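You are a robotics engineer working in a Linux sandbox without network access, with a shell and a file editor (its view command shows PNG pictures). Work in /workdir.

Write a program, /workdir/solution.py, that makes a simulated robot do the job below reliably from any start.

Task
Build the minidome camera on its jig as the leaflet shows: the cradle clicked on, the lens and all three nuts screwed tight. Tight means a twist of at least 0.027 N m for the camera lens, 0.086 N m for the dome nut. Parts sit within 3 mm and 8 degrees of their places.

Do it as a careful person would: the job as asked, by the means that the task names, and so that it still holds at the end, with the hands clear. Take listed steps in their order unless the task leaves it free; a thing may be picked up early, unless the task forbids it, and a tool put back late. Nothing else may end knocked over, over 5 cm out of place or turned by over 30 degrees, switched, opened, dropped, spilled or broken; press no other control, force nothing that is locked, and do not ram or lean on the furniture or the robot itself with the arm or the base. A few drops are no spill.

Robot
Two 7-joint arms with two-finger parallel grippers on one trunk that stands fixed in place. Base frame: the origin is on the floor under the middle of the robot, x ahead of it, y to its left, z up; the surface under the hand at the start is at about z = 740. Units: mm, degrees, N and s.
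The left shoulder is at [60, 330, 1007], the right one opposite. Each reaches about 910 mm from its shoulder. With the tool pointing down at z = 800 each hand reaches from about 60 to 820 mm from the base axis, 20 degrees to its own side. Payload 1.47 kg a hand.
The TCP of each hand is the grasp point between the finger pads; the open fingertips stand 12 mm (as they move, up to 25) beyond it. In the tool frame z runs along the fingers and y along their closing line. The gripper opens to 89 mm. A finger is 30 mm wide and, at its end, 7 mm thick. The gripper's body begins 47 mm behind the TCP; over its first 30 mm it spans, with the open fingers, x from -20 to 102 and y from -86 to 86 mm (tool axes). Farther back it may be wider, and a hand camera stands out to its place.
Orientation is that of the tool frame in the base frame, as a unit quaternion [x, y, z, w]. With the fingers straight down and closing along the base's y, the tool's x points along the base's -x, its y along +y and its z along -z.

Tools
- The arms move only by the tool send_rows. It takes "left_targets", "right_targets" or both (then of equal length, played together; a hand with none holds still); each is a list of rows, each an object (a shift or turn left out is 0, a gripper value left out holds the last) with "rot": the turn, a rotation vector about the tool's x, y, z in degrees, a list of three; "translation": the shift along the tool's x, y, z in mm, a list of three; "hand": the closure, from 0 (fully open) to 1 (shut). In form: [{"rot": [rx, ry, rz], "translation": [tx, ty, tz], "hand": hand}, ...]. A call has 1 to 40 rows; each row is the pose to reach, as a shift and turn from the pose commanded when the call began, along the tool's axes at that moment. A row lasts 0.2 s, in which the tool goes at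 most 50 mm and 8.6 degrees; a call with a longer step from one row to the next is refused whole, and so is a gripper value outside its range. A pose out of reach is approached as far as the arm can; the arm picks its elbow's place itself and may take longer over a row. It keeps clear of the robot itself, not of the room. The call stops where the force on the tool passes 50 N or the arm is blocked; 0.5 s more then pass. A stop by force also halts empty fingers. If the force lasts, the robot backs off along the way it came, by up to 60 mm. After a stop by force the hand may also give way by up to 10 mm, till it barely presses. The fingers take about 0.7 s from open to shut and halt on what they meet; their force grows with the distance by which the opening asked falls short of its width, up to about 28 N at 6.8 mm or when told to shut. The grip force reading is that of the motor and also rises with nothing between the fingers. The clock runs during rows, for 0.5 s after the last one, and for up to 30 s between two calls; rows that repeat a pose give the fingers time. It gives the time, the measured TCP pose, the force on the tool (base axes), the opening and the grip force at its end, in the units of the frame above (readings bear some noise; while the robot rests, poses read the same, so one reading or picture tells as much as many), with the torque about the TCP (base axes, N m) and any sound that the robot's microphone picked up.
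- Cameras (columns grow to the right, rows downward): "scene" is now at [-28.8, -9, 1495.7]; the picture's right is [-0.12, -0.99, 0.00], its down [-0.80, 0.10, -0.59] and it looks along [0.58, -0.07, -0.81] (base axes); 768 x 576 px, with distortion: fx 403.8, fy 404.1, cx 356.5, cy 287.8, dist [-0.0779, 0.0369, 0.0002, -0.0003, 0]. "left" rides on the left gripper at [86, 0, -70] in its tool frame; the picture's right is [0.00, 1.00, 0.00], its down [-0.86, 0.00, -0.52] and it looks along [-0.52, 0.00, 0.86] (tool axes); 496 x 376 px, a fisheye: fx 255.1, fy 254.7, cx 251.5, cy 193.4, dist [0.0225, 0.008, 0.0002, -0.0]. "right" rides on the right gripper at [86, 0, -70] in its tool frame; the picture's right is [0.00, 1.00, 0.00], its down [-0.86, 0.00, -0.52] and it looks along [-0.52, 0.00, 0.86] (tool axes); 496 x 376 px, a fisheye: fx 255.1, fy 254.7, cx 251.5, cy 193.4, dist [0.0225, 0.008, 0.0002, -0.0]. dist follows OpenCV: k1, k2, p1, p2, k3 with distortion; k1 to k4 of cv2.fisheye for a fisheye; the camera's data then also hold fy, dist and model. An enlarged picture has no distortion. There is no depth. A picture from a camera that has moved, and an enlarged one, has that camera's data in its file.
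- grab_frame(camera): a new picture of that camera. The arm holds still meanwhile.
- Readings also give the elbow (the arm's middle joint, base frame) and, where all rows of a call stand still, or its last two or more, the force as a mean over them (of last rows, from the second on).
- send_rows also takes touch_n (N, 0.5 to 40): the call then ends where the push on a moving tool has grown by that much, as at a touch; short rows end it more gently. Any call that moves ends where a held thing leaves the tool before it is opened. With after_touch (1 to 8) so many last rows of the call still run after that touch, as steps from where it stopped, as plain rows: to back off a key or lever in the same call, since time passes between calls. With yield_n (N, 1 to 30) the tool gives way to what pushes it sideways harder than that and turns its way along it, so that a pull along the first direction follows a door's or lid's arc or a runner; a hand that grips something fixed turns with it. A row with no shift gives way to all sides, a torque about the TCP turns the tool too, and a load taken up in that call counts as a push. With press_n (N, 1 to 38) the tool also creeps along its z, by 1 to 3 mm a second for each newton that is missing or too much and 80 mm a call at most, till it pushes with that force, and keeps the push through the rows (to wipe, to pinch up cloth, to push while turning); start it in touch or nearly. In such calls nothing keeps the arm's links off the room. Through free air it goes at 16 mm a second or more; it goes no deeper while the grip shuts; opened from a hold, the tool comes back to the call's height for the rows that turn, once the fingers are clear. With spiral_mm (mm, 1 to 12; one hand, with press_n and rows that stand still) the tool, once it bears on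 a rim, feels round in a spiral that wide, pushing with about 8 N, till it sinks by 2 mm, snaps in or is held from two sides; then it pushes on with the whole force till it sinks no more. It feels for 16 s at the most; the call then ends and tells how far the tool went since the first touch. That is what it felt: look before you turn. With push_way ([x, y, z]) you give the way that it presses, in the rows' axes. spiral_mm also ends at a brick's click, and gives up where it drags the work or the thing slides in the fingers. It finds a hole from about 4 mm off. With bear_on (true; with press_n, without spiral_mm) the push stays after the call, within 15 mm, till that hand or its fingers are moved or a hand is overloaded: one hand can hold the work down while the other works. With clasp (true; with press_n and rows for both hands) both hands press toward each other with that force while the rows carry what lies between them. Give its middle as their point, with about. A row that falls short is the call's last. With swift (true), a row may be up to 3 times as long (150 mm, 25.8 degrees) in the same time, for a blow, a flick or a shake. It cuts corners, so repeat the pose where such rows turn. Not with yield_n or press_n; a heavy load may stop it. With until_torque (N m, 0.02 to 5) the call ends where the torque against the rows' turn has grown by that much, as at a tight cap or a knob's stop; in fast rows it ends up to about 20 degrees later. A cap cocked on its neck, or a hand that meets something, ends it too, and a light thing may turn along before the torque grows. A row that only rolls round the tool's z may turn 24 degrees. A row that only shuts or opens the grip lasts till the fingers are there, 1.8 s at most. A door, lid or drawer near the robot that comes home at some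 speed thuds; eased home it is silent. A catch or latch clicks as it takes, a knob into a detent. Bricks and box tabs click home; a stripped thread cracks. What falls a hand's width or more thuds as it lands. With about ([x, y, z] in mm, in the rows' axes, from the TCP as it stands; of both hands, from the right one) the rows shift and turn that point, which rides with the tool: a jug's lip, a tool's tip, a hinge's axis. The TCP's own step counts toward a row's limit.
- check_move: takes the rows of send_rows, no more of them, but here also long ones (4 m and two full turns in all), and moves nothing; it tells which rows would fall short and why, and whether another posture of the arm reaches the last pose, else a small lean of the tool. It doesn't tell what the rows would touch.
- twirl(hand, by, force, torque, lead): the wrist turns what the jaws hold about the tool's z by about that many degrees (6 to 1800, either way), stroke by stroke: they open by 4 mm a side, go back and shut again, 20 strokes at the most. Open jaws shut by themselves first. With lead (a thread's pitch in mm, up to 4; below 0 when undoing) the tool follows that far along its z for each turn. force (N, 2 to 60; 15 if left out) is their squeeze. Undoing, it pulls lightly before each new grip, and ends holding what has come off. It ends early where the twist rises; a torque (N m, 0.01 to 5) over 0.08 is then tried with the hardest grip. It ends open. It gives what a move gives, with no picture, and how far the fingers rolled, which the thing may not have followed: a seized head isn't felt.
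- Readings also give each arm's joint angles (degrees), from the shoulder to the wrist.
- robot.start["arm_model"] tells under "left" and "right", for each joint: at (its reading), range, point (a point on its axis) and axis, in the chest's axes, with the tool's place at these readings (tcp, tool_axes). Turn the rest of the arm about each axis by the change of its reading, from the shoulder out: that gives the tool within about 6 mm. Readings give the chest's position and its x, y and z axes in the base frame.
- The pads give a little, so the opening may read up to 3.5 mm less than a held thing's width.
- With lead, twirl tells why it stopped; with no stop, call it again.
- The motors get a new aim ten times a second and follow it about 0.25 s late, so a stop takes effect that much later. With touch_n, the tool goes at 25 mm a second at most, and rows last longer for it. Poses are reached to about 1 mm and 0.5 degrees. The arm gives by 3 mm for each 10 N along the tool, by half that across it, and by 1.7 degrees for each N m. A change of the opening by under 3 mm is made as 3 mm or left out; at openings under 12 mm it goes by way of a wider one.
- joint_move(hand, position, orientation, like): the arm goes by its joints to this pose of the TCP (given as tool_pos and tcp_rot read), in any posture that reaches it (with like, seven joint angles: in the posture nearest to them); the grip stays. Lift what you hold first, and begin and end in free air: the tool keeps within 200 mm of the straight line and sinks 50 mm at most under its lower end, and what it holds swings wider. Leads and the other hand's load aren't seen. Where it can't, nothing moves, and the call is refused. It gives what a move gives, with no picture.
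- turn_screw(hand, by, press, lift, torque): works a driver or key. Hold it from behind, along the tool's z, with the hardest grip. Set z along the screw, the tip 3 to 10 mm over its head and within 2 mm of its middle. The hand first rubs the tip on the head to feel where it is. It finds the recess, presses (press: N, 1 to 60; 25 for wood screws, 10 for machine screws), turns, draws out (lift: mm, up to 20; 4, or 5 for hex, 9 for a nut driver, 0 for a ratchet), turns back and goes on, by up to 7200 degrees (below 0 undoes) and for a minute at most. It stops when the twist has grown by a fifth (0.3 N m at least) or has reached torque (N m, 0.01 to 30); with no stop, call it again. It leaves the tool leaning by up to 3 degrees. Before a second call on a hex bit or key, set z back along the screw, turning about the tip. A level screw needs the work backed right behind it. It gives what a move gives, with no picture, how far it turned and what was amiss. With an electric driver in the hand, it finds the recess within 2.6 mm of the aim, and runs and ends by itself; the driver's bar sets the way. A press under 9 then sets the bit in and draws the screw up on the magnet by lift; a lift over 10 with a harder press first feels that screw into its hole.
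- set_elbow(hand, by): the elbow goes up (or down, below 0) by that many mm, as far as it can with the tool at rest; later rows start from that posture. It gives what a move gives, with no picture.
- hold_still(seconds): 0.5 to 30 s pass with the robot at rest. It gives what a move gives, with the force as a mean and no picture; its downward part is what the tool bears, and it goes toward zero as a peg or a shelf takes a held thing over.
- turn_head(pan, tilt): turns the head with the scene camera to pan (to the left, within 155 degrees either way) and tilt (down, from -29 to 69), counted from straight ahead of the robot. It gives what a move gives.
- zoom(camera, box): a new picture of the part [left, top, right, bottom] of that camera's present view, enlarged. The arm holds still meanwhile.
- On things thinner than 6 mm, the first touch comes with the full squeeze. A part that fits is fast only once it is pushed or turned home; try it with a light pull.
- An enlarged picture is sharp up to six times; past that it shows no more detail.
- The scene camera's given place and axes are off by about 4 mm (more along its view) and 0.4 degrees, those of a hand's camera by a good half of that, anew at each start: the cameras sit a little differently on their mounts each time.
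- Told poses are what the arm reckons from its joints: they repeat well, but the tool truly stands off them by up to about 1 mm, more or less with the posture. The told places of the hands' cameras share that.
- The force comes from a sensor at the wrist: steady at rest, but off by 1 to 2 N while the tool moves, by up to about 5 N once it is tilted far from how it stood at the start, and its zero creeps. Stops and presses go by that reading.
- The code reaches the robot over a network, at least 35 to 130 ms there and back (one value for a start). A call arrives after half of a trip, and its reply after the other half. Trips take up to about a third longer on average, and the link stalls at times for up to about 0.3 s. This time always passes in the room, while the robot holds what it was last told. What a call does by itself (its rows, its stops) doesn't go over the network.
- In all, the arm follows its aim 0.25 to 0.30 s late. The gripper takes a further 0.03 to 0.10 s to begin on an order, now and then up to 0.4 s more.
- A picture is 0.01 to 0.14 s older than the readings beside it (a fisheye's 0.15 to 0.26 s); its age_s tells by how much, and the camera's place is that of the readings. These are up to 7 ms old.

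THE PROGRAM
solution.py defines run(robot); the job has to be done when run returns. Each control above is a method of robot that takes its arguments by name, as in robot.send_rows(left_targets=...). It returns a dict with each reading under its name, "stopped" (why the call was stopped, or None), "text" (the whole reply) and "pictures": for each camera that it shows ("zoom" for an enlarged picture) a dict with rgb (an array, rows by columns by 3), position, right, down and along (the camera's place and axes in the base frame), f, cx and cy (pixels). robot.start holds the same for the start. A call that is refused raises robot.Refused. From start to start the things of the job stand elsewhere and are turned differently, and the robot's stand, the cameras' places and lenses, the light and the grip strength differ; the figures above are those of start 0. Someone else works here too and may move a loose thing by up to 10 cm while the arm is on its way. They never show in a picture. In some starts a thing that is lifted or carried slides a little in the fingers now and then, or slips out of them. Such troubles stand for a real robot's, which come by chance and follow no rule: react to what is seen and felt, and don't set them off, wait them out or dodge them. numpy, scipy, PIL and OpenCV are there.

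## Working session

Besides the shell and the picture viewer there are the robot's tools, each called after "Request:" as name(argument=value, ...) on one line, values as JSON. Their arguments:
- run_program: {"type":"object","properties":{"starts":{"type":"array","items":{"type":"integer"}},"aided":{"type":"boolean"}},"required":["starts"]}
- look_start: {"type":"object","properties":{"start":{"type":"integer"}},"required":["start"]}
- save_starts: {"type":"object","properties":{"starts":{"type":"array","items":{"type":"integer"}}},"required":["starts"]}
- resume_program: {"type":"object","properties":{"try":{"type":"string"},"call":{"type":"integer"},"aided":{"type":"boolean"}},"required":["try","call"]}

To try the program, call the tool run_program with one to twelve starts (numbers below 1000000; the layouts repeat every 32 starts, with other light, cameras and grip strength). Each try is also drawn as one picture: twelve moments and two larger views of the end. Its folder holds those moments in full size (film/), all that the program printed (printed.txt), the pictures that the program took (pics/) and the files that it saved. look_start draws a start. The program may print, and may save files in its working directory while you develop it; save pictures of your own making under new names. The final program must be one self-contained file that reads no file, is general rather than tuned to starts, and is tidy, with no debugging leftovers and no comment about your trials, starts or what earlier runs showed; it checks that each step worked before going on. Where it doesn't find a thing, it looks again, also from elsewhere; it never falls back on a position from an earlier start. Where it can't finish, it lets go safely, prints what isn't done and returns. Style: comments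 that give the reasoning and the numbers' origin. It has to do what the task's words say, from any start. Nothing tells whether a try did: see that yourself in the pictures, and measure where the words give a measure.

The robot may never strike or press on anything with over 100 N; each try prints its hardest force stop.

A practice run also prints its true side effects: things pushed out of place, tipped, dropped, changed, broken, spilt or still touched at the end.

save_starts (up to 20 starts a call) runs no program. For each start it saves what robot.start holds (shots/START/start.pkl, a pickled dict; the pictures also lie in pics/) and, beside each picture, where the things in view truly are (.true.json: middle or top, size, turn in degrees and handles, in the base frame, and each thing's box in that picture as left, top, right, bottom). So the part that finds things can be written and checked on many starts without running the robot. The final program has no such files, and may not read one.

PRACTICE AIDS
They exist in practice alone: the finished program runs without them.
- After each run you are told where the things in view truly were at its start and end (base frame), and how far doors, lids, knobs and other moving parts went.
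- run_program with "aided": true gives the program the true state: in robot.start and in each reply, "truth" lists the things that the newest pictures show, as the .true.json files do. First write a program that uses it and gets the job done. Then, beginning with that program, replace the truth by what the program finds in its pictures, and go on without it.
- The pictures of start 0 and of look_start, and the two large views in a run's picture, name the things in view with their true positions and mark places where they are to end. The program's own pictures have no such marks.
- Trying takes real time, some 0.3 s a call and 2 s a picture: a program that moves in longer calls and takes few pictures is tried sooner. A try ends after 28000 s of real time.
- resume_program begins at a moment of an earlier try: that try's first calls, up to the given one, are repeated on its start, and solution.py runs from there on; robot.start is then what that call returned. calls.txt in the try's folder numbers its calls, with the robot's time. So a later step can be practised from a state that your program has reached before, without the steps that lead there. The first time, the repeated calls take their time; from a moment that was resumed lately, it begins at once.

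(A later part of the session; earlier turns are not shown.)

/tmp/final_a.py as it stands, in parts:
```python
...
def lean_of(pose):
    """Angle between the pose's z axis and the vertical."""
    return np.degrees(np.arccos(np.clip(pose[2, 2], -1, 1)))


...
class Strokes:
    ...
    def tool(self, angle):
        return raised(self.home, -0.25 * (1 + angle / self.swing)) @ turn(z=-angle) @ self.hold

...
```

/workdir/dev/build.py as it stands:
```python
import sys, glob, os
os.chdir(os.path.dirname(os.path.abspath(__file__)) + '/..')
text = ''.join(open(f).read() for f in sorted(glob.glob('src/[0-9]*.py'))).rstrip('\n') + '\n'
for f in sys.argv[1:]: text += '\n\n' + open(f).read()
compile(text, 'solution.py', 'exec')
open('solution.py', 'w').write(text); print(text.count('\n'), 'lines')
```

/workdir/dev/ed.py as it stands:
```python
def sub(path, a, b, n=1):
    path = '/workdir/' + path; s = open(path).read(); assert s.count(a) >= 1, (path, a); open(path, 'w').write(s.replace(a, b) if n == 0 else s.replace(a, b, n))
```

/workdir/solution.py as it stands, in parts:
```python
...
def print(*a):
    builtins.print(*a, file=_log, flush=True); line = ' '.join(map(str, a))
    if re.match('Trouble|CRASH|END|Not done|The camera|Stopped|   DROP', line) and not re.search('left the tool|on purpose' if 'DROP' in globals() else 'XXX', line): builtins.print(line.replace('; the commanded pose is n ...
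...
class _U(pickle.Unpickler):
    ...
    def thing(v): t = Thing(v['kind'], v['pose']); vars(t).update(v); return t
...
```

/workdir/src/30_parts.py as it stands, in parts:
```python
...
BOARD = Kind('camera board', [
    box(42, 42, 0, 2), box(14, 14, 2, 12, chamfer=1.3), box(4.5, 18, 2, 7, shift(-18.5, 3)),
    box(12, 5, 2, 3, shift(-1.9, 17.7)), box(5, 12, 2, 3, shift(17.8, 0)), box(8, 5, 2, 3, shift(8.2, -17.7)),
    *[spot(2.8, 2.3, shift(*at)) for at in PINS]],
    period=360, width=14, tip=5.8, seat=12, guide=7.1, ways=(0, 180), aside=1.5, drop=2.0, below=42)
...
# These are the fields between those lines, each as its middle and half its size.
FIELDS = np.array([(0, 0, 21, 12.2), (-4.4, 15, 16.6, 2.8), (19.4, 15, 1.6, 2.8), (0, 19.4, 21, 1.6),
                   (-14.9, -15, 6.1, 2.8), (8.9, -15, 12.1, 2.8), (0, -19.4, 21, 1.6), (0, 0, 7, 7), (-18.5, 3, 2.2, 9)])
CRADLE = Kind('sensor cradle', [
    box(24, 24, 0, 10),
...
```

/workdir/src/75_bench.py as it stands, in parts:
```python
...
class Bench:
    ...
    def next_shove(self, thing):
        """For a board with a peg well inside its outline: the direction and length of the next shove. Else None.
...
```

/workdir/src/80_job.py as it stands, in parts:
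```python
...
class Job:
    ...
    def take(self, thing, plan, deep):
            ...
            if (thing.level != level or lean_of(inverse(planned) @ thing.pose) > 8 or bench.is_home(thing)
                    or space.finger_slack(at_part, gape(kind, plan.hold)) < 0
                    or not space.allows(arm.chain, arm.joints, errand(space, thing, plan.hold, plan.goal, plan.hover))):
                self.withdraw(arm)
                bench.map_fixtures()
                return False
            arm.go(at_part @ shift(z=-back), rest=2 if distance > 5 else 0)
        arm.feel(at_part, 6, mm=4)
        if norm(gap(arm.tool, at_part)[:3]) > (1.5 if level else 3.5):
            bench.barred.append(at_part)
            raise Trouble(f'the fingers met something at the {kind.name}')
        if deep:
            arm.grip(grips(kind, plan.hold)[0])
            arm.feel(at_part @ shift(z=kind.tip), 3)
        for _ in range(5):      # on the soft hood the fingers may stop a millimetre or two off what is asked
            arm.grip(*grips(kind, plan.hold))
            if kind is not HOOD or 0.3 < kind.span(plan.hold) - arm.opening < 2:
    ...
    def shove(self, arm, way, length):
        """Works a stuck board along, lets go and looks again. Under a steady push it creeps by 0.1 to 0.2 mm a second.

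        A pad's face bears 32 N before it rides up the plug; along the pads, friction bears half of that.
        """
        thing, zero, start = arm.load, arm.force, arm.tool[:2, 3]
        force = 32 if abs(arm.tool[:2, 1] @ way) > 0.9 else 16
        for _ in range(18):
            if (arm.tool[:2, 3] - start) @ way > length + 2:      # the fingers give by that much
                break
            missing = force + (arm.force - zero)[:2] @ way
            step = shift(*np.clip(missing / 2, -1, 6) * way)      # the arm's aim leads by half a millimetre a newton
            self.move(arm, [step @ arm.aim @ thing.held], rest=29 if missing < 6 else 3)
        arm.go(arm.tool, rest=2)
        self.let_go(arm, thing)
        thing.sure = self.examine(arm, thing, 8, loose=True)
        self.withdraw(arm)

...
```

```bash
cd /workdir; awk '/mount base/{f=1} f' runs/063_start26/log.txt | cut -c1-200 | sed -n 1,140p; sed -n 470,581p src/80_job.py
```

```text
== mount base after call 33 t 52 real 86
   plan left tilt 24 0.0s yaw 138 -> 138 goal [606.9   10.39 752.  ] [ 25.  17.   4. 120.  12.  20. -23.] 
   34    54s l joint_move  dq 0 -> [577.0, 37.9, 877.0] F[-0.2, 0.0, -0.2] Tz0.020 w19.5/0 
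   35    55s l 1 rows hand 0.68  -> [576.7, 37.7, 877.7] F[0.1, 0.2, 0.2] Tz-0.020 w27.5/0 
      see 36 board loose ok [607.86  11.39 752.  ] moved [0.96 1.   0.   0.05] | L 0.81 z-1.2 F 0.86 z-1.0 l1.8 | 0.4s
   37    57s l 4 rows  -> [603.1, 15.2, 798.6] F[0.0, 0.1, 0.3] Tz-0.010 w27.5/0 
      see 38 board loose ok [607.07  11.84 752.  ] moved [-0.8   0.44  0.   -0.17] | L 0.76 z-0.1 F 0.78 z-0.6 l0.9 | 0.4s
   39    58s l 1 rows  -> [604.3, 14.2, 794.8] F[0.2, 0.0, 0.2] Tz-0.010 w27.5/0 
   40    60s l 4 rows {'touch_n': 6} -> [607.0, 11.6, 787.7] F[-0.1, 0.4, 3.1] Tz0.000 w28.0/0 
Trouble: the fingers met something at the camera board
   41    61s l 1 rows hand 0.62  -> [606.7, 10.9, 786.9] F[-0.2, -1.3, 2.4] Tz-0.010 w33.9/0 
   42    62s l 2 rows  -> [606.6, 12.0, 866.5] F[-0.1, -0.2, 0.5] Tz0.000 w33.9/0 
   43    65s l joint_move  dq 1 -> [349.9, 330.3, 1180.0] F[-0.2, 0.0, 0.0] Tz0.000 w33.9/0 
   44    66s r turn_head {'pan': -8.0, 'tilt': 50} -> [350.1, -305.1, 1179.7] F[0.1, 0.2, 0.3] Tz-0.010 w19.5/0 
   stock base(565,202) cover(646,-276) ring(749,152) board?(607,11) ir(767,-136) nut(540,-388) nut(363,-94) nut(788,-212) cradle(562,336) block(412,-40) hood(504,-14) lens(526,-131)  wall -485
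   54    77s l joint_move  dq 1 -> [606.8, 11.4, 882.3] F[-0.3, 0.2, 0.1] Tz-0.010 w33.9/0 
   55    79s l 1 rows hand 0.00  -> [606.8, 10.1, 882.4] F[-0.1, 0.1, -0.1] Tz-0.010 w88.3/0 
      blots 56 [[607.0, 16.0, 758.0]]
      see 57 board loose ok ASKEW 178.0 [607.39  11.05 752.26] moved [ 0.25 -5.29  0.26 -3.19] | L 0.85 z-1.6 F 0.79 z-0.4 l1.2 S 0.66 z-0.5 l1.2 S 0.65 z-0.4 l1.2 S 0.66 z-11.7 l163.4 S 0.65 z-0.4 l1
Trouble: no way to take the camera board
   58   110s l 1 rows hand 0.00  -> [606.8, 10.2, 882.2] F[0.1, 0.1, 0.1] Tz-0.010 w88.3/0 
   59   112s l joint_move  dq 1 -> [349.8, 330.2, 1179.6] F[0.2, 0.2, -0.2] Tz-0.010 w88.3/0 
   60   113s r turn_head {'pan': -8.0, 'tilt': 50} -> [350.1, -305.1, 1179.7] F[0.2, -0.1, 0.4] Tz0.000 w19.5/0 
   stock base(565,202) cover(646,-276) ring(749,152) board?(607,11) ir(767,-136) nut(540,-389) nut(363,-94) nut(788,-212) cradle(562,336) block(412,-40) hood(504,-14) lens(526,-131)  wall -485
   70   125s l joint_move  dq 2 -> [607.1, 10.2, 881.7] F[0.0, -0.1, 0.3] Tz0.000 w88.3/0 
   71   126s l 1 rows hand 0.00  -> [607.1, 10.5, 881.9] F[0.2, 0.0, 0.1] Tz-0.010 w88.3/0 
      blots 72 [[604.0, 9.0, 758.0]]
      see 73 board loose ok [607.16  12.06 752.  ] moved [ 3.47  2.72  0.   -0.13] | L 0.81 z-1.8 F 0.87 z-0.4 l2.6 | 0.4s
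   plan left tilt 24 0.0s yaw -42 -> -42 goal [607.16  12.06 752.  ] [ 25.  17.   4. 120.  13.  20. 156.] 
   74   132s l joint_move  dq 4 -> [576.8, 39.4, 877.4] F[0.1, 0.0, 0.2] Tz-0.010 w88.3/0 
   75   133s l 1 rows hand 0.68  -> [576.4, 39.0, 877.3] F[0.2, -0.2, 0.3] Tz0.000 w28.0/0 
      see 76 board loose ok [607.63  11.91 752.  ] moved [ 0.47 -0.15  0.   -0.36] | L 0.72 z-1.7 F 0.79 z-1.2 l1.7 | 0.4s
   77   135s l 4 rows  -> [602.9, 15.5, 798.8] F[0.0, -0.2, 0.2] Tz0.000 w28.0/0 
      see 78 board loose ok [608.17  11.32 752.  ] moved [ 0.55 -0.59  0.    0.07] | L 0.72 z-0.9 F 0.83 z-0.6 l1.4 | 0.4s
   79   136s l 1 rows  -> [605.4, 14.1, 794.2] F[0.1, -0.2, 0.4] Tz0.000 w28.0/0 
   80   138s l 4 rows {'touch_n': 6} -> [608.7, 11.4, 787.5] F[0.4, 0.0, 2.0] Tz-0.010 w28.5/0 
Trouble: the fingers met something at the camera board
   81   139s l 1 rows hand 0.61  -> [607.7, 11.2, 787.1] F[-0.5, -0.3, 2.7] Tz0.000 w33.9/0 
   82   140s l 2 rows  -> [608.2, 11.2, 866.0] F[0.3, 0.0, 0.2] Tz-0.010 w34.4/0 
   83   142s l joint_move  dq 1 -> [349.8, 330.6, 1180.3] F[0.1, -0.4, -0.1] Tz-0.010 w34.4/0 
   84   144s r turn_head {'pan': -8.0, 'tilt': 50} -> [350.1, -305.1, 1179.7] F[0.0, -0.2, 0.3] Tz0.000 w19.5/0 
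   stock base(565,202) cover(646,-276) ring(749,152) board?(607,11) ir(767,-136) nut(363,-94) nut(540,-388) nut(788,-212) cradle(562,336) block(412,-40) hood(504,-14) lens(526,-131)  wall -485
   94   154s l joint_move  dq 0 -> [606.3, 10.3, 881.7] F[0.2, -0.4, 0.2] Tz-0.010 w34.4/0 
   95   155s l 1 rows hand 0.00  -> [606.3, 10.6, 881.7] F[0.0, 0.0, 0.2] Tz0.000 w88.8/0 
      see 97 board loose ok ASKEW 2.1 [607.93  11.61 753.06] moved [ 1.3   1.01  1.06 -0.35] | L 0.81 z-3.8 F 0.86 z-2.9 l2.1 | 0.4s
   plan right tilt 24 0.0s yaw 138 -> 138 goal [607.93  11.61 753.06] [19. 54.  3. 53. 21. 85. 59.] 
   98   159s l joint_move  dq 1 -> [349.4, 330.0, 1180.4] F[0.0, -0.1, 0.2] Tz0.000 w88.8/0 
   99   162s r joint_move  dq 1 -> [633.1, -14.8, 876.9] F[-0.4, -0.4, 1.2] Tz-0.040 w19.5/0 
  100   164s r 1 rows hand 0.68  -> [633.2, -14.7, 877.3] F[-0.4, -0.6, 0.5] Tz-0.050 w27.5/0 
      see 101 board loose ok ASKEW 1.1 [607.05  11.6  752.43] moved [-0.88 -0.01 -0.62  0.29] | L 0.65 z-3.5 F 0.72 z-2.3 l1.5 | 0.4s
  102   165s r 4 rows  -> [606.2, 12.0, 799.1] F[-0.4, -0.7, 0.7] Tz-0.040 w27.5/0 
      see 103 board loose ok ASKEW 1.3 [607.21  11.11 752.53] moved [ 0.16 -0.48  0.1   0.02] | L 0.68 z-1.1 F 0.70 z-1.2 l0.2 S 0.51 z-1.2 l0.2 S 0.51 z-1.2 l0.2 S 0.42 z+1.0 l152.8 S 0.23 z+5.2 l61.
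  104   196s r 1 rows  -> [604.4, 13.5, 795.5] F[-0.3, -0.7, 0.8] Tz-0.040 w27.5/0 
  105   198s r 4 rows {'touch_n': 6} -> [602.3, 15.7, 787.2] F[-0.4, -1.0, 3.4] Tz-0.050 w27.5/0 
  106   198s r 1 rows hand 0.82  -> [602.4, 15.7, 786.0] F[-0.3, -0.6, 0.7] Tz-0.040 w15.7/0 
  107   200s r 5 rows {'touch_n': 3} -> [600.5, 17.0, 782.6] F[0.3, -1.0, 3.0] Tz-0.040 w15.7/0 
  108   202s r 3 rows hand 1.00  -> [600.5, 17.2, 782.8] F[-0.1, -0.7, 2.7] Tz-0.100 w14.1/22 
   SHOVE [[-19.2, 19.2], [6.8, 10.9]] board way [-1. -0.] 8 aligned 1.0 hold [ 0.06 -9.75 30.15]
  109   203s r 4 rows  -> [600.9, 17.4, 782.6] F[-11.3, -10.6, 8.7] Tz-0.140 w14.1/22 
  110   204s r 4 rows  -> [601.4, 17.9, 782.4] F[-22.8, -20.8, 15.2] Tz-0.200 w14.1/22 
  111   211s r 30 rows  -> [601.8, 18.6, 782.3] F[-22.5, -20.3, 15.0] Tz-0.270 w14.1/22 
  112   217s r 30 rows  -> [602.3, 19.1, 782.3] F[-25.8, -22.8, 16.2] Tz-0.300 w14.1/22 
  113   224s r 30 rows  -> [602.6, 19.6, 782.3] F[-22.0, -19.4, 14.4] Tz-0.280 w14.1/22 
  114   231s r 30 rows  -> [603.1, 20.1, 782.2] F[-23.8, -21.7, 14.8] Tz-0.180 w14.1/22 
  115   237s r 30 rows  -> [603.3, 20.3, 782.1] F[-23.7, -21.5, 15.2] Tz-0.320 w14.1/22 
  116   244s r 30 rows  -> [603.6, 20.7, 782.1] F[-23.3, -21.3, 15.1] Tz-0.330 w14.1/22 
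  117   250s r 30 rows  -> [604.1, 21.1, 782.0] F[-23.5, -21.3, 15.4] Tz-0.350 w14.1/22 
  118   257s r 30 rows  -> [604.5, 21.5, 782.0] F[-23.5, -21.3, 15.5] Tz-0.360 w14.1/22 
  119   263s r 30 rows  -> [604.9, 22.0, 782.1] F[-22.8, -21.6, 15.1] Tz-0.250 w14.1/22 
  120   270s r 30 rows  -> [605.3, 22.3, 782.1] F[-23.6, -21.5, 15.3] Tz-0.320 w14.1/22 
  121   277s r 30 rows  -> [605.8, 22.7, 782.0] F[-23.5, -21.5, 15.2] Tz-0.280 w14.4/22 
  122   283s r 30 rows  -> [606.2, 23.1, 782.0] F[-24.2, -21.9, 15.4] Tz-0.400 w14.4/22 
  123   290s r 30 rows  -> [606.5, 23.4, 782.1] F[-23.2, -21.0, 14.8] Tz-0.440 w14.4/22 
  124   296s r 30 rows  -> [607.0, 23.8, 782.1] F[-24.2, -21.8, 15.5] Tz-0.410 w14.4/22 
  125   303s r 30 rows  -> [607.1, 24.2, 782.2] F[-23.0, -21.0, 14.6] Tz-0.430 w14.4/22 
  126   310s r 30 rows  -> [607.4, 24.4, 782.2] F[-22.5, -20.4, 14.6] Tz-0.430 w14.4/22 
  127   311s r 3 rows  -> [607.2, 24.3, 782.2] F[-1.7, -2.5, 1.7] Tz-0.130 w14.7/22 
  128   312s r 1 rows hand 0.68  -> [607.1, 24.6, 782.7] F[-0.7, -0.5, 1.9] Tz-0.040 w28.5/0 
  129   313s r 4 rows  -> [607.5, 24.2, 803.1] F[-0.3, -0.8, 0.2] Tz-0.050 w28.5/0 
      see 130 board loose ok ASKEW 1.3 [613.26  16.76 752.52] moved [-0.1  -0.85  0.59 -7.47] | L 0.62 z-1.1 F 0.70 z-0.9 l2.2 S 0.45 z-0.9 l2.2 S 0.45 z-0.9 l2.2 S 0.28 z+6.0 l140.9 S 0.21 z-0.3 l23.
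END t 313 real 637
            snapped = 'snap' in arm.heard
            if snapped:
                break
        for force in (14, 2):      # eased off, as the wrist would otherwise spring sideways
            with contextlib.suppress(Trouble):      # fingers that come off the rim may report a lost load
                arm.follow([arm.aim], rest=6, press_n=force, yield_n=1, **press)
        proud = arm.tool[2, 3] - on_rim[2, 3]
        self.withdraw(arm)
        if not snapped and proud > CRADLE.proud / 2:
            raise Trouble('the sensor cradle has not clicked on')
        cradle.pose = home

    def screw(self, thing, tight):
        """Runs a lens or nut down and, if asked, tightens it."""
        kind, home = thing.kind, self.home_of(thing)

        def holds(tilt):
            if kind is LENS:
                return grasps(kind, tilt)
            # Set 4 mm outward, the turning fingers keep clear of the dome.
            return [shift(4) @ pinch(kind.width, kind.tip, way, tilt) for way in (0, 180)]

        stance = self.stand_by(thing, home, holds, kind.width + AJAR, kind.thread.swings)
        arm, strokes = stance.arm, Strokes(stance, thing, home)
        arm.feel(strokes.tool(0), 6, mm=4)
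        if norm(gap(arm.tool, strokes.tool(0))[:3]) > 1.5:
            raise Trouble(f'the fingers met something at the {kind.name}')
        # The count is spent first: strokes that are cut short must not be made twice.
        blind, thing.free_turn, thing.pose = thing.free_turn, 0, raised(home, 0.3)
        strokes.run_down(blind)
        if tight:
            thing.twist = strokes.tighten()
        arm.play(strokes.arc(0, strokes.ajar, step=25.1), swift=True)
        arm.go(raised(arm.aim, 24), rest=2)
        if tight and not self.inspect(arm, thing):
            raise Trouble(f'the {kind.name} is tight but not home')
        self.withdraw(arm)

    # ------------------------------------------------------------ the whole of it

    def recover(self):
        """Frees the hands: a load goes back to where it can lie, and the fingers open and rise."""
        self.stale = True
        thing, self.current = self.current, None
        if thing:
            fall = 0 if thing.held is None else max(thing.pose[2, 3] - TABLE - JIG_HEIGHT, 0)
            self.bench.leads[thing.kind] = raised(thing.pose, -fall)
        for arm in self.arms:
            if arm.holds():
                self.set_down(arm)
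            elif not arm.parked:
                self.release(arm)

    def release(self, arm):
        arm.grip(min(arm.opening + AJAR, FULLY_OPEN))
        arm.load = None
        self.withdraw(arm)

    def persist(self, step, *details):
        """Carries out a step, and after any trouble frees the hands and begins it anew."""
        for number, whim in enumerate(WHIMS * 2):
            self.whim = whim
            try:
                if number:
                    self.recover()
                return step(*details)
            except self.troubles as trouble:
                print('Trouble:', trouble)
        raise Trouble('no further way to try')

    def build(self, to_do):
        """Follows the leaflet, striking each step off the list when it is done."""
        self.persist(self.find_jig)
        for arm in self.arms:
            self.persist(self.feel_bench, arm)
        for kind in ORDER:
            thing = self.persist(self.mount, kind)
            if kind is CRADLE:
                self.persist(self.click, thing)
            if kind.thread:
                # A nut tightened alone would lever the cover up, so all three are only run down at first.
                self.persist(self.screw, thing, kind is LENS)
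            to_do.pop(0)
        # Each nut presses the cover down and so eases the others; a round takes up about a tenth of the one before.
        for nut in self.bench.built[-3:] * 3:
            self.persist(self.screw, nut, True)
        to_do.pop(0)

    def leave(self):
        """Takes the hands away; what one still holds is put down, at its haven or else straight below."""
        with contextlib.suppress(*self.troubles):
            self.recover()
        for arm in self.arms:
            with contextlib.suppress(*self.troubles):
                if arm.holds():
                    arm.feel(raised(arm.aim, TABLE - arm.aim[2, 3]), mm=4)
                    self.release(arm)
            with contextlib.suppress(*self.troubles):
                self.park(arm)


def run(robot):
    job = Job(robot)
    to_do = [f'the {kind.name}' for kind in ORDER] + ['tightening the nuts']
    try:
        job.build(to_do)
    except Trouble as trouble:
        print('Stopped:', trouble)
    finally:
        job.leave()
        twists = ', '.join(f'{thing.kind.name} {thing.twist:.3f}' for thing in job.bench.built if thing.kind.thread)
        print('Not done: ' + ', '.join(to_do) if to_do else f'The camera is built. N m: {twists}')
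```

```bash
cd /workdir; sed -n 1,60p src/70_plan.py; sed -n 255,347p src/75_bench.py; grep -n "def feel" -A22 src/60_drive.py
```

```text
# ---------------------------------------------------------------- keeping clear

LINK_MARGIN, HAND_MARGIN, FINGER_MARGIN = 15.0, 8.0, 2.0       # mm; the link balls are true to about 5 mm
VIA_SCATTER = np.array([1, 1, 1, 0.7, 0.2, 0.5, 0])      # it is the shoulder and the elbow that dodge


def placed(balls, pose):
    return np.c_[carry(pose, balls[:, :3]), balls[:, 3]]


class Space:
    """What a moving arm has to keep clear of: the side wall, the bench top, fixtures and shapes.

    Fixtures come as (height, map of the distance to their footprint). lenience is taken off all margins.
    barred lists poses of the tool that have proved to be no good, whatever the model says.
    """

    def __init__(self, wall, solids, fixtures=(), lenience=0.0, barred=()):
        self.wall, self.fixtures, self.lenience, self.barred = wall, fixtures, lenience, barred
        self.back = np.array([solid.back for solid in solids])
        self.rounding = np.array([0.0 if solid.square else solid.profile[:, 0].max() for solid in solids])
        self.low, self.high = np.array([solid.low for solid in solids]), np.array([solid.high for solid in solids])

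    def room(self, balls, table=True):
        """The free distance round each ball."""
        local = np.einsum('nij,mj->mni', self.back[:, :3, :3], balls[:, :3]) + self.back[:, :3, 3]
        beside = np.maximum(np.abs(local[..., :2]) - self.high[:, :2] + self.rounding[:, None], 0)
        beside = np.maximum(np.hypot(beside[..., 0], beside[..., 1]) - self.rounding, 0)
        beyond = np.maximum(np.maximum(self.low[:, 2] - local[..., 2], local[..., 2] - self.high[:, 2]), 0)
        free = [np.hypot(beside, beyond).min(axis=1), balls[:, 1] - self.wall]
        if table:
            free.append(balls[:, 2] - TABLE)
        cells = balls[:, :2] - MAP_CORNER
        mapped = np.clip(cells, 0, np.array(MAP_SIZE) - 1).astype(int)
        for height, distance in self.fixtures:
            beside = distance[mapped[:, 0], mapped[:, 1]] + np.maximum(-cells[:, 0], 0)
            free.append(np.hypot(beside, np.maximum(balls[:, 2] - TABLE - height, 0)))
        return np.min(free, axis=0) - balls[:, 3] + self.lenience

    def body_slack(self, chain, joints):
        """How much nearer the links and the gripper's body could come to anything."""
        links, hand = chain.link_balls(joints), placed(HAND_BALLS, chain.pose(joints))
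        room = self.room(np.vstack([links, hand]))
        return min(room[:len(links)].min() - LINK_MARGIN, room[len(links):].min() - HAND_MARGIN)

    def finger_slack(self, tool, opening):
        """The same for the fingers at a part, where they may come right down to the bench."""
        balls = placed(finger_balls(opening), tool)
        if (balls[:, 2] - balls[:, 3]).min() < TABLE - 0.5 - self.lenience:
            return -1.0
        for pose in self.barred:
            if norm(gap(pose, tool)[:3]) < 6 and abs(pose[:3, 1] @ tool[:3, 1]) > 0.95:
                return -1.0
        return self.room(balls, table=False).min() - FINGER_MARGIN

    def slack(self, chain, joints, opening):
        """The same for the whole arm in free travel, where the fingers too keep well away."""
        fingertips = self.room(placed(finger_balls(opening), chain.pose(joints))).min() - LINK_MARGIN
        return min(self.body_slack(chain, joints), fingertips)

            elif 'black' in colours and other.kind in BLACK_BITS:
                points = np.r_[points, carry(other.pose, other.kind.filling[BLACK_BITS[other.kind]])]
        return points

    def rests(self, thing):
        """The heights at which a loose part may have come to lie: on the bench, on the jig, or on the work."""
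        near = norm(gap(self.jig, thing.pose)[:2]) < 110
        top = max([TABLE, *[part.pose[2, 3] + part.kind.height for part in self.built if near]])
        return np.r_[TABLE, np.arange(TABLE + JIG_HEIGHT, max(top, TABLE + JIG_HEIGHT) + 7, 12)]

    def in_the_way(self):
        """Loose parts within the base's outline (63 mm from its middle), or high enough to meet the hand near it."""
        def crowds(thing):
            points = carry(inverse(self.jig @ NEST) @ thing.pose, thing.kind.points)
            return np.any(np.hypot(*points[:, :2].T) < np.where(points[:, 2] > 33, 90, 66))
        return [thing for thing in self.loose if crowds(thing)]

    def way_out(self, thing):
        """The direction and distance that take a small part 3 mm clear of the bare jig's pegs."""
        if not self.built and thing.kind.radius < 35:
            hull = cv2.convexHull(carry(thing.pose, thing.kind.points)[:, :2].astype(np.float32))
            pegs, ways = carry(self.jig, [(*at, 0) for at in PEGS])[:, :2], polar(1, np.arange(0, 360, 15)).T
            for distance in range(40):
                depths = [max(cv2.pointPolygonTest(hull, tuple(at - distance * way), True) for at in pegs)
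                          for way in ways]
                if min(depths) < -7:
                    return ways[np.argmin(depths)], distance
        return np.zeros(2), 0

    def next_shove(self, thing):
        """For a board with a peg well inside its outline: the direction and length of the next shove. Else None.

        On a grid of shifts along the board's sides, it counts the steps to where no peg (4 mm in radius) is left in it.
        A peg may stay in a field or leave it, but not enter one. The longest straight run down that count comes first.
        """
        pegs = carry(inverse(thing.pose) @ self.jig, [(*at, 0) for at in PEGS])[:, :2]
        if self.built or thing.kind is not BOARD or lean_of(thing.pose) > 10 or np.abs(pegs).max(axis=1).min() > 18.5:
            return None
        places = pegs[:, None] - (np.indices((61, 61)).transpose(1, 2, 0) - 30)[:, :, None, None]
        gaps = np.linalg.norm(np.maximum(np.abs(places - FIELDS[:, :2]) - FIELDS[:, 2:], 0), axis=-1)
        passable = np.all((gaps >= np.minimum(gaps[30, 30], 3.3)) | (gaps[30, 30] < 2.5), axis=(2, 3))
        reached, steps = np.all(gaps > 4, axis=(2, 3)), np.zeros((61, 61))
        for _ in range(60):
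            steps += ~reached
            reached = ndimage.binary_dilation(reached, mask=passable)
        runs = [(next((k for k in range(30) if steps[30 + (k + 1) * x, 30 + (k + 1) * y] != steps[30, 30] - k - 1), 30),
                 x, y) for x, y in ((1, 0), (-1, 0), (0, 1), (0, -1))]
        length, x, y = max(runs)
        return (thing.pose[:2, :2] @ (x, y), length) if length else None

    def under(self, kind):
        return next(thing for thing in self.built if thing.kind is SITS_ON[kind])

    def receiver(self, thing):
        """The shape that takes a part: its solids, its pose, what may hide it, and the turns to try in sighting it."""
        if thing.kind is BASE:
            return JIG, self.jig, self.blockers(thing.middle()), None
        under = self.under(thing.kind)
        if thing.kind is NUT:
            return CLOSED, under.pose, thing.solids() + moved(DOME, under.pose), (0,)
        return under.kind.solids, under.pose, self.blockers(under.middle(), under), (0,) if under.kind.period else None

    def seat_of(self, kind):
        """The pose that a part of this kind has when it is home."""
        if kind is BASE:
            return self.jig @ NEST
        under = self.under(kind)
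        yaw = yaw_of((under if under.kind.period else self.built[0]).pose)
        seat = upright([*under.pose[:2, 3], self.jig[2, 3] + kind.seat], yaw)
        if kind is NUT:
            return seat @ radial(STUD_CIRCLE, THIRDS[sum(thing.kind is NUT for thing in self.built)])
        return seat

    def is_home(self, thing):
        """Whether this is the part that is due, and has gone in; a few mm beside its seat, it would lie higher."""
        kind = thing.kind
        if kind is not ORDER[len(self.built)]:
            return False
        off = inverse(self.seat_of(kind)) @ thing.pose
        height, lean = thing.tolerance()
        return (norm(off[:2, 3]) < 4.5 and abs(off[2, 3] - kind.proud) < height and lean_of(off) < lean
                and abs(kind.showing(yaw_of(off))) < 8)

    def build_in(self, thing):
        kind, seat = thing.kind, self.seat_of(thing.kind)
        turned = kind.showing(yaw_of(thing.pose) - yaw_of(seat))
        thing.pose = upright([*thing.pose[:2, 3], seat[2, 3] + kind.proud], yaw_of(seat) + turned)
        thing.level = True
        self.loose.remove(thing)
        self.built.append(thing)
        self.barred.clear()


99:    def feel(self, pose, force=4.0, mm=1.5):
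100-        """Goes on slowly to the pose or until the way is barred; a mere graze or a quirk of the sensor isn't that."""
101-        for _ in range(5):
102-            before = self.tool
103-            if not self.go(pose, mm=mm, touch_n=force) or norm(gap(before, self.tool)[:3]) < 0.7:
104-                break
105-
106-    def posture(self, pose):
107-        """The plainest posture at a pose."""
108-        for joints in self.chain.postures(pose):
109-            return joints
110-        raise Trouble(f'the {self.side} arm does not reach {pose[:3, 3].round()}')
111-
112-    def jump(self, joints):
113-        pose = self.chain.pose(joints)
114-        stopped = self.note(self.robot.joint_move(
115-            hand=self.side, position=pose[:3, 3].tolist(), like=joints.tolist(),
116-            orientation=Rotation.from_matrix(pose[:3, :3]).as_quat().tolist()))
117-        self.settle(raised(pose, self.level))
118-        if stopped:
119-            raise Trouble(stopped)
120-
121-    def look(self, point, radius):
```

```bash
cd /workdir; grep -n "class Bench" -A22 src/75_bench.py | head -50; grep -n "^WHIMS" -B1 -A2 src/*.py; python3 - <<'E'
exec(open('dev/ed.py').read())
sub('src/80_job.py', "> (1.5 if level else 3.5):", "> (1.5 if level and not bench.next_shove(thing) else 3.5):")
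E
awk 'length>120{print FILENAME": "FNR": "length}' src/*.py
```

```text
154:class Bench:
155-    """The jig, the side wall, the fixtures, and the parts: loose ones and those built in."""
156-
157-    def __init__(self, wall):
158-        self.jig, self.wall, self.fixtures = None, wall, []
159-        self.loose, self.built = [], []
160-        self.leads = {}         # for a kind of part, where one was when something last went wrong
161-        self.barred = []        # poses at which the fingers met something, or missed a part
162-        self.survey = self.known = self.tall = None
163-        self.settled = None     # map cells where, at the first look, there was something other than wood or a part
164-
165-    def take_stock(self, views):
166-        """Finds the parts that are still to be built in, in pictures from the head.
167-
168-        Kinds whose patches look alike are told apart by their edges, the most telling shapes first. What fits
169-        clearly is dealt out first; a part that lies askew fits poorly and gets what is left.
170-        """
171-        self.survey = survey = Survey(views)
172-        self.wall, self.known = survey.wall(self.jig), survey.cover(JIG, self.jig)
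173-        self.tall = wider_than(survey.clutter(self.known), 120, 8)
174-        self.loose, wanted = [], list(ORDER[len(self.built):])
175-        taken = self.taken(survey, strict=self.settled is not None)
176-        sightings = {kind: survey.sightings(kind, taken, self.jig) for kind in PATCHES if kind in wanted}
src/80_job.py-4-TILTS = (0, 8, -8, 16, -16, 24, -24, 32, -32)       # a hand that leans reaches 4 mm farther for each degree
src/80_job.py:5:WHIMS = (0, 90, -90, 45, 140, -140, -45, 0)         # each new try at a step prefers another turn of the hand
src/80_job.py-6-
src/80_job.py-7-
src/30_parts.py: 88: 121
```

```bash
cd /workdir; python3 - <<'E'
exec(open('dev/ed.py').read())
sub('src/30_parts.py', """FIELDS = np.array([(0, 0, 21, 12.2), (-4.4, 15, 16.6, 2.8), (19.4, 15, 1.6, 2.8), (0, 19.4, 21, 1.6),
                   (-14.9, -15, 6.1, 2.8), (8.9, -15, 12.1, 2.8), (0, -19.4, 21, 1.6), (0, 0, 7, 7), (-18.5, 3, 2.2, 9)])""",
"""FIELDS = np.array([(0, 0, 21, 12.2), (-4.4, 15, 16.6, 2.8), (19.4, 15, 1.6, 2.8), (0, 19.4, 21, 1.6),
                   (-14.9, -15, 6.1, 2.8), (8.9, -15, 12.1, 2.8), (0, -19.4, 21, 1.6),
                   (0, 0, 7, 7), (-18.5, 3, 2.2, 9)])""")
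sub('src/75_bench.py', """        self.survey = self.known = self.tall = None
""", """        self.shoves_left = 8    # at up to 10 mm each, enough for any way out of a 42 mm board
        self.survey = self.known = self.tall = None
""")
sub('src/75_bench.py', """        if self.built or thing.kind is not BOARD or lean_of(thing.pose) > 10 or np.abs(pegs).max(axis=1).min() > 18.5:
            return None
""", """        impaled = thing.kind is BOARD and lean_of(thing.pose) <= 10 and np.abs(pegs).max(axis=1).min() <= 18.5
        if self.built or not impaled or not self.shoves_left:
            return None
""")
sub('src/80_job.py', """        force = 32 if abs(arm.tool[:2, 1] @ way) > 0.9 else 16
""", """        force = 32 if abs(arm.tool[:2, 1] @ way) > 0.9 else 16
        self.bench.shoves_left -= 1
""")
E
python3 dev/build.py; awk 'length>120{print FILENAME": "FNR": "length}' solution.py; python3 -m pyflakes solution.py 2>&1 | head; python3 -c "import solution; print('ok')"; grep -n -i -E "trial|start [0-9]|earlier run|debug|truth|open\(|pickle" solution.py; wc -l solution.py; diff solution.py /tmp/final_a.py | grep -c '^[<>]'; cp solution.py /tmp/final_b.py; rm -rf /tmp/src_final_b; cp -r src /tmp/src_final_b; sed -n 1,40p solution.py
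```

```text
2269 lines
python3.13: No module named pyflakes
ok
1415:        # A part that seems to hover over the bench or the jig, or to be sunk in, in truth lies on it.
2269 solution.py
63
"""Builds the minidome camera on its jig, in the leaflet's order.

The head's camera maps the bench and tells the parts apart by colour and outline. As it is off by up to 2 cm, each part
is then sighted with the hand's camera, by fitting the edges of its shape to the picture: on the way down to it, in
the fingers together with what takes it (so that the camera's own error drops out), and again when it has been let go.
Parts are felt into their seats, the cradle is pressed until it snaps, and the lens and the nuts are turned until the
wrist reads well over the twist that is asked. After any trouble the hands are freed, the bench is looked over again
and the step is begun anew.

The sizes of the parts and of the fingers are read off enlarged pictures; the robot's figures are from its description.
"""
import contextlib
import copy
import itertools
from collections import namedtuple

import cv2
import numpy as np
from scipy import ndimage
from scipy.cluster.vq import vq
from scipy.spatial.distance import cdist
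from scipy.spatial.transform import Rotation


# ---------------------------------------------------------------- poses (4 x 4 matrices, mm and degrees)

def shift(x=0.0, y=0.0, z=0.0):
    pose = np.eye(4)
    pose[:3, 3] = x, y, z
    return pose


def turn(x=0.0, y=0.0, z=0.0):
    """A pure turn, given as a rotation vector."""
    pose = np.eye(4)
    pose[:3, :3] = cv2.Rodrigues(np.radians([x, y, z]).astype(float))[0]
    return pose


def upright(place, yaw=0.0):
```

```bash
cd /workdir; sed -i 's/or to be sunk in, in truth lies on it\./or to be sunk in, really lies on it./' src/*.py; python3 dev/build.py; grep -c truth solution.py; cp solution.py /tmp/final_b.py; rm -rf /tmp/src_final_b; cp -r src /tmp/src_final_b; tail -14 solution.py
```

```text
2269 lines
0
                self.park(arm)


def run(robot):
    job = Job(robot)
    to_do = [f'the {kind.name}' for kind in ORDER] + ['tightening the nuts']
    try:
        job.build(to_do)
    except Trouble as trouble:
        print('Stopped:', trouble)
    finally:
        job.leave()
        twists = ', '.join(f'{thing.kind.name} {thing.twist:.3f}' for thing in job.bench.built if thing.kind.thread)
        print('Not done: ' + ', '.join(to_do) if to_do else f'The camera is built. N m: {twists}')
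```

Request:
run_program(starts=[58,61,48,49])

```text
start 58: the program ran to its end; ended at 2921 s after 1646 calls; force stops 1, the hardest at 50 N; side effects: none; picture: runs/064_start58/film.png
truly, at the start (base frame, mm): dome base middle [566.0, 200.0, 756.0], turned -172.0 degrees; blue sealing ring middle [748.0, 151.0, 754.0], turned -90.0 degrees; camera board middle [607.0, 11.0, 757.0], turned 138.0 degrees; sensor block middle [413.0, -38.0, 750.0], turned 0.0 degrees; infrared ring middle [764.0, -136.0, 744.0], turned -108.0 degrees; lens hood middle [504.0, -13.0, 745.0], turned 81.0 degrees; dome cover middle [635.0, -280.0, 768.0], turned 120.0 degrees; sensor cradle middle [563.0, 334.0, 749.0], turned -98.0 degrees; camera lens middle [525.0, -129.0, 749.0], turned 65.0 degrees; dome nut middle [364.0, -92.0, 747.0], turned 105.0 degrees; dome nut middle [538.0, -387.0, 747.0], turned -102.0 degrees; dome nut middle [785.0, -212.0, 747.0], turned -90.0 degrees
truly, at the end (base frame, mm): dome base middle [650.0, -39.0, 768.0], turned -91.0 degrees; blue sealing ring middle [648.0, -39.0, 766.0], turned -91.0 degrees; camera board middle [648.0, -39.0, 770.0], turned -91.0 degrees; sensor block middle [648.0, -39.0, 788.0], turned -3.0 degrees; infrared ring middle [648.0, -40.0, 797.0], turned -119.0 degrees; lens hood middle [647.0, -39.0, 807.0], turned 81.0 degrees; dome cover middle [643.0, -47.0, 795.0], turned 149.0 degrees; sensor cradle middle [648.0, -39.0, 776.0], turned -91.0 degrees; camera lens middle [648.0, -39.0, 803.0], turned 61.0 degrees; dome nut middle [620.0, -85.0, 781.0], turned 48.0 degrees; dome nut middle [702.0, -40.0, 781.0], turned 159.0 degrees; dome nut middle [622.0, 8.0, 781.0],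 turned -73.0 degrees
Trouble: stopped in row 5 (left hand): the held thing left the tool; the commanded pose is now the measured one
Trouble: the fingers, at 0.0 mm, do not hold the camera board
Trouble: the fingers, at 0.0 mm, do not hold the camera board
Trouble: stopped in row 3 (left hand): the held thing left the tool; the commanded pose is now the measured one
Trouble: the fingers, at 0.0 mm, do not hold the camera board
Trouble: the fingers, at 0.0 mm, do not hold the camera board
Trouble: stopped in row 4 (left hand): the held thing left the tool; the commanded pose is now the measured one
Trouble: stopped in row 4 (left hand): the held thing left the tool; the commanded pose is now the measured one
Trouble: stopped in row 5 (left hand): the held thing left the tool; the commanded pose is now the measured one
Trouble: the fingers, at 0.0 mm, do not hold the camera board
Trouble: stopped in row 4 (left hand): the held thing left the tool; the commanded pose is now the measured one
Trouble: stopped in row 4 (left hand): the held thing left the tool; the commanded pose is now the measured one
Trouble: the fingers, at 0.0 mm, do not hold the camera board
Trouble: stopped in row 4 (left hand): the held thing left the tool; the commanded pose is now the measured one
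Trouble: stopped in row 3 (left hand): the force on the tool passed its limit at 50 N (the readings are from after the stop); the commanded pose is now the measured one
Trouble: stopped in row 12 (right hand): the held thing left the tool; the commanded pose is now the measured one
Trouble: the dome nut is tight but not home
The camera is built. N m: camera lens 0.120, dome nut 0.142, dome nut 0.138, dome nut 0.129

start 61: the program ran to its end; ended at 1538 s after 990 calls; force stops 7, the hardest at 50 N; side effects: none; picture: runs/064_start61/film.png
truly, at the start (base frame, mm): dome base middle [394.0, 280.0, 756.0], turned -75.0 degrees; blue sealing ring middle [748.0, 151.0, 754.0], turned -90.0 degrees; camera board middle [671.0, -68.0, 758.0], turned 159.0 degrees; sensor block middle [567.0, 226.0, 750.0], turned -60.0 degrees; infrared ring middle [370.0, -83.0, 744.0], turned 167.0 degrees; lens hood middle [805.0, -298.0, 745.0], turned 122.0 degrees; dome cover middle [605.0, -294.0, 768.0], turned -44.0 degrees; sensor cradle middle [805.0, 269.0, 749.0], turned 134.0 degrees; camera lens middle [767.0, -399.0, 749.0], turned 18.0 degrees; dome nut middle [790.0, -200.0, 747.0], turned 36.0 degrees; dome nut middle [757.0, -437.0, 747.0], turned -36.0 degrees; dome nut middle [640.0, -416.0, 747.0], turned -37.0 degrees
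truly, at the end (base frame, mm): dome base middle [394.0, 280.0, 756.0], turned -75.0 degrees; blue sealing ring middle [748.0, 151.0, 754.0], turned -90.0 degrees; camera board middle [679.0, -68.0, 758.0], turned 138.0 degrees; sensor block middle [567.0, 226.0, 750.0], turned -60.0 degrees; infrared ring middle [370.0, -83.0, 744.0], turned 167.0 degrees; lens hood middle [805.0, -298.0, 745.0], turned 122.0 degrees; dome cover middle [605.0, -294.0, 768.0], turned -44.0 degrees; sensor cradle middle [805.0, 269.0, 749.0], turned 134.0 degrees; camera lens middle [767.0, -399.0, 749.0], turned 18.0 degrees; dome nut middle [790.0, -200.0, 747.0], turned 36.0 degrees; dome nut middle [757.0, -437.0, 747.0], turned -36.0 degrees; dome nut middle [640.0, -416.0, 747.0], turned -37.0 degrees
Trouble: stopped in row 4 (right hand): the force on the tool passed its limit at 50 N (the readings are from after the stop); the commanded pose is now the measured one
Trouble: the fingers, at 15.5 mm, have missed the camera board
Trouble: stopped in row 4 (right hand): the held thing left the tool; the commanded pose is now the measured one
Trouble: stopped in row 4 (right hand): the held thing left the tool; the commanded pose is now the measured one
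Trouble: stopped in row 5 (right hand): the held thing left the tool; the commanded pose is now the measured one
Trouble: stopped in row 5 (right hand): the held thing left the tool; the commanded pose is now the measured one
Trouble: stopped in row 4 (right hand): the force on the tool passed its limit at 50 N (the readings are from after the stop); the commanded pose is now the measured one
Trouble: stopped in row 4 (right hand): the force on the tool passed its limit at 50 N (the readings are from after the stop); the commanded pose is now the measured one
Trouble: stopped in row 4 (right hand): the held thing left the tool; the commanded pose is now the measured one
Trouble: stopped in row 4 (right hand): the force on the tool passed its limit at 50 N (the readings are from after the stop); the commanded pose is now the measured one
Trouble: stopped in row 4 (right hand): the force on the tool passed its limit at 50 N (the readings are from after the stop); the commanded pose is now the measured one
Trouble: stopped in row 3 (right hand): the force on the tool passed its limit at 50 N (the readings are from after the stop); the commanded pose is now the measured one
Trouble: stopped in row 3 (right hand): the force on the tool passed its limit at 50 N (the readings are from after the stop); the commanded pose is now the measured one
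Trouble: stopped in row 3 (right hand): the held thing left the tool; the commanded pose is now the measured one
Trouble: stopped in row 4 (right hand): the held thing left the tool; the commanded pose is now the measured one
Trouble: stopped in row 4 (right hand): the held thing left the tool; the commanded pose is now the measured one
Stopped: no further way to try
Not done: the dome base, the sealing ring, the camera board, the sensor cradle, the sensor block, the camera lens, the infrared ring, the lens hood, the dome cover, the dome nut, the dome nut, the dome nut, tightening the nuts

start 48: the program ran to its end; ended at 1306 s after 762 calls; force stops 0; side effects: none; picture: runs/064_start48/film.png
truly, at the start (base frame, mm): dome base middle [508.0, 132.0, 756.0], turned 125.0 degrees; blue sealing ring middle [748.0, 151.0, 754.0], turned -90.0 degrees; camera board middle [772.0, -3.0, 746.0], turned -155.0 degrees; sensor block middle [659.0, 177.0, 750.0], turned 156.0 degrees; infrared ring middle [462.0, -50.0, 744.0], turned 18.0 degrees; lens hood middle [759.0, -446.0, 745.0], turned -67.0 degrees; dome cover middle [673.0, -334.0, 768.0], turned 130.0 degrees; sensor cradle middle [533.0, 254.0, 749.0], turned -44.0 degrees; camera lens middle [441.0, -410.0, 749.0], turned 20.0 degrees; dome nut middle [693.0, -445.0, 747.0], turned 170.0 degrees; dome nut middle [779.0, -149.0, 747.0], turned -29.0 degrees; dome nut middle [459.0, -263.0, 747.0], turned 160.0 degrees
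truly, at the end (base frame, mm): dome base middle [650.0, -39.0, 768.0], turned -91.0 degrees; blue sealing ring middle [648.0, -39.0, 766.0], turned -91.0 degrees; camera board middle [648.0, -39.0, 770.0], turned -92.0 degrees; sensor block middle [648.0, -39.0, 788.0], turned 177.0 degrees; infrared ring middle [649.0, -39.0, 797.0], turned 0.0 degrees; lens hood middle [649.0, -39.0, 807.0], turned -40.0 degrees; dome cover middle [643.0, -47.0, 795.0], turned 149.0 degrees; sensor cradle middle [648.0, -39.0, 776.0], turned -92.0 degrees; camera lens middle [648.0, -39.0, 803.0], turned 17.0 degrees; dome nut middle [702.0, -39.0, 781.0], turned 57.0 degrees; dome nut middle [622.0, 8.0, 781.0], turned 5.0 degrees; dome nut middle [620.0, -85.0, 781.0], turned 132.0 degrees
Trouble: the camera board is not where it was
Trouble: the lens hood is not where it was
The camera is built. N m: camera lens 0.110, dome nut 0.143, dome nut 0.154, dome nut 0.150

start 49: the program ran to its end; ended at 988 s after 604 calls; force stops 0; side effects: none; picture: runs/064_start49/film.png
truly, at the start (base frame, mm): dome base middle [603.0, 213.0, 756.0], turned -176.0 degrees; blue sealing ring middle [748.0, 151.0, 754.0], turned -90.0 degrees; camera board middle [672.0, 32.0, 758.0], turned -11.0 degrees; sensor block middle [438.0, -38.0, 750.0], turned -138.0 degrees; infrared ring middle [534.0, -75.0, 744.0], turned -163.0 degrees; lens hood middle [595.0, -356.0, 745.0], turned 157.0 degrees; dome cover middle [712.0, -157.0, 768.0], turned -37.0 degrees; sensor cradle middle [371.0, 38.0, 749.0], turned -148.0 degrees; camera lens middle [487.0, -184.0, 749.0], turned -31.0 degrees; dome nut middle [656.0, -334.0, 747.0], turned 74.0 degrees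; dome nut middle [668.0, -441.0, 747.0], turned 106.0 degrees; dome nut middle [787.0, -310.0, 747.0], turned 62.0 degrees
truly, at the end (base frame, mm): dome base middle [650.0, -39.0, 768.0], turned -91.0 degrees; blue sealing ring middle [648.0, -39.0, 766.0], turned -91.0 degrees; camera board middle [648.0, -39.0, 770.0], turned -91.0 degrees; sensor block middle [647.0, -39.0, 788.0], turned 179.0 degrees; infrared ring middle [647.0, -39.0, 797.0], turned -179.0 degrees; lens hood middle [647.0, -39.0, 807.0], turned -170.0 degrees; dome cover middle [658.0, -38.0, 795.0], turned -91.0 degrees; sensor cradle middle [648.0, -39.0, 776.0], turned 179.0 degrees; camera lens middle [647.0, -39.0, 803.0], turned -17.0 degrees; dome nut middle [620.0, -85.0, 781.0], turned 63.0 degrees; dome nut middle [622.0, 8.0, 781.0], turned 93.0 degrees; dome nut middle [702.0, -39.0, 781.0], turned -84.0 degrees
Trouble: the sensor block is not where it was
The camera is built. N m: camera lens 0.100, dome nut 0.170, dome nut 0.157, dome nut 0.212
```

```bash
cd /workdir; for d in runs/05[123]_start* runs/064_start*; do f=$(ls -tr $d/pics | head -1); l=$(ls -tr $d/pics | tail -1); echo $d pics $(ls $d/pics/*.png | wc -l) first $(stat -c %y $d/pics/$f | cut -c12-19) last $(stat -c %y $d/pics/$l | cut -c12-19) film $(stat -c %y $d/film.png | cut -c12-19) $(tail -1 $d/calls.txt | cut -c1-30); done; nproc; uptime
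```

```text
runs/051_start16 pics 107 first 00:00:00 last 00:00:00 film 00:00:00 640 1058.8 s joint_move
runs/051_start17 pics 101 first 00:00:00 last 00:00:00 film 00:00:00 738 1165.7 s joint_move
runs/051_start18 pics 112 first 00:00:00 last 00:00:00 film 00:00:00 642 1100.3 s joint_move
runs/051_start19 pics 115 first 00:00:00 last 00:00:00 film 00:00:00 749 1196.3 s joint_move
runs/051_start20 pics 143 first 00:00:00 last 00:00:00 film 00:00:00 864 1445.0 s joint_move
runs/052_start21 pics 90 first 00:00:00 last 00:00:00 film 00:00:00 665 1078.0 s joint_move
runs/052_start22 pics 93 first 00:00:00 last 00:00:00 film 00:00:00 590 1012.0 s joint_move
runs/052_start23 pics 115 first 00:00:00 last 00:00:00 film 00:00:00 664 1120.8 s joint_move
runs/052_start24 pics 111 first 00:00:00 last 00:00:00 film 00:00:00 682 1227.1 s joint_move
runs/052_start25 pics 90 first 00:00:00 last 00:00:00 film 00:00:00 582 971.6 s joint_move
runs/053_start26 pics 196 first 00:00:00 last 00:00:00 film 00:00:00 597 1088.5 s joint_move
runs/053_start27 pics 90 first 00:00:00 last 00:00:00 film 00:00:00 599 1007.5 s joint_move
runs/053_start28 pics 167 first 00:00:00 last 00:00:00 film 00:00:00 909 1497.2 s joint_move
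runs/053_start29 pics 152 first 00:00:00 last 00:00:00 film 00:00:00 843 1270.2 s joint_move
runs/053_start30 pics 88 first 00:00:00 last 00:00:00 film 00:00:00 567 963.2 s joint_move
runs/053_start31 pics 88 first 00:00:00 last 00:00:00 film 00:00:00 592 1015.7 s joint_move
runs/064_start48 pics 120 first 00:00:00 last 00:00:00 film 00:00:00 762 1306.0 s joint_move
runs/064_start49 pics 102 first 00:00:00 last 00:00:00 film 00:00:00 604 988.5 s joint_move
runs/064_start58 pics 301 first 00:00:00 last 00:00:00 film 00:00:00 1646 2920.9 s joint_move
runs/064_start61 pics 179 first 00:00:00 last 00:00:00 film 00:00:00 990 1538.5 s joint_move
2
 23:58:53 up 22:47,  0 users,  load average: 0.00, 0.01, 0.00
```

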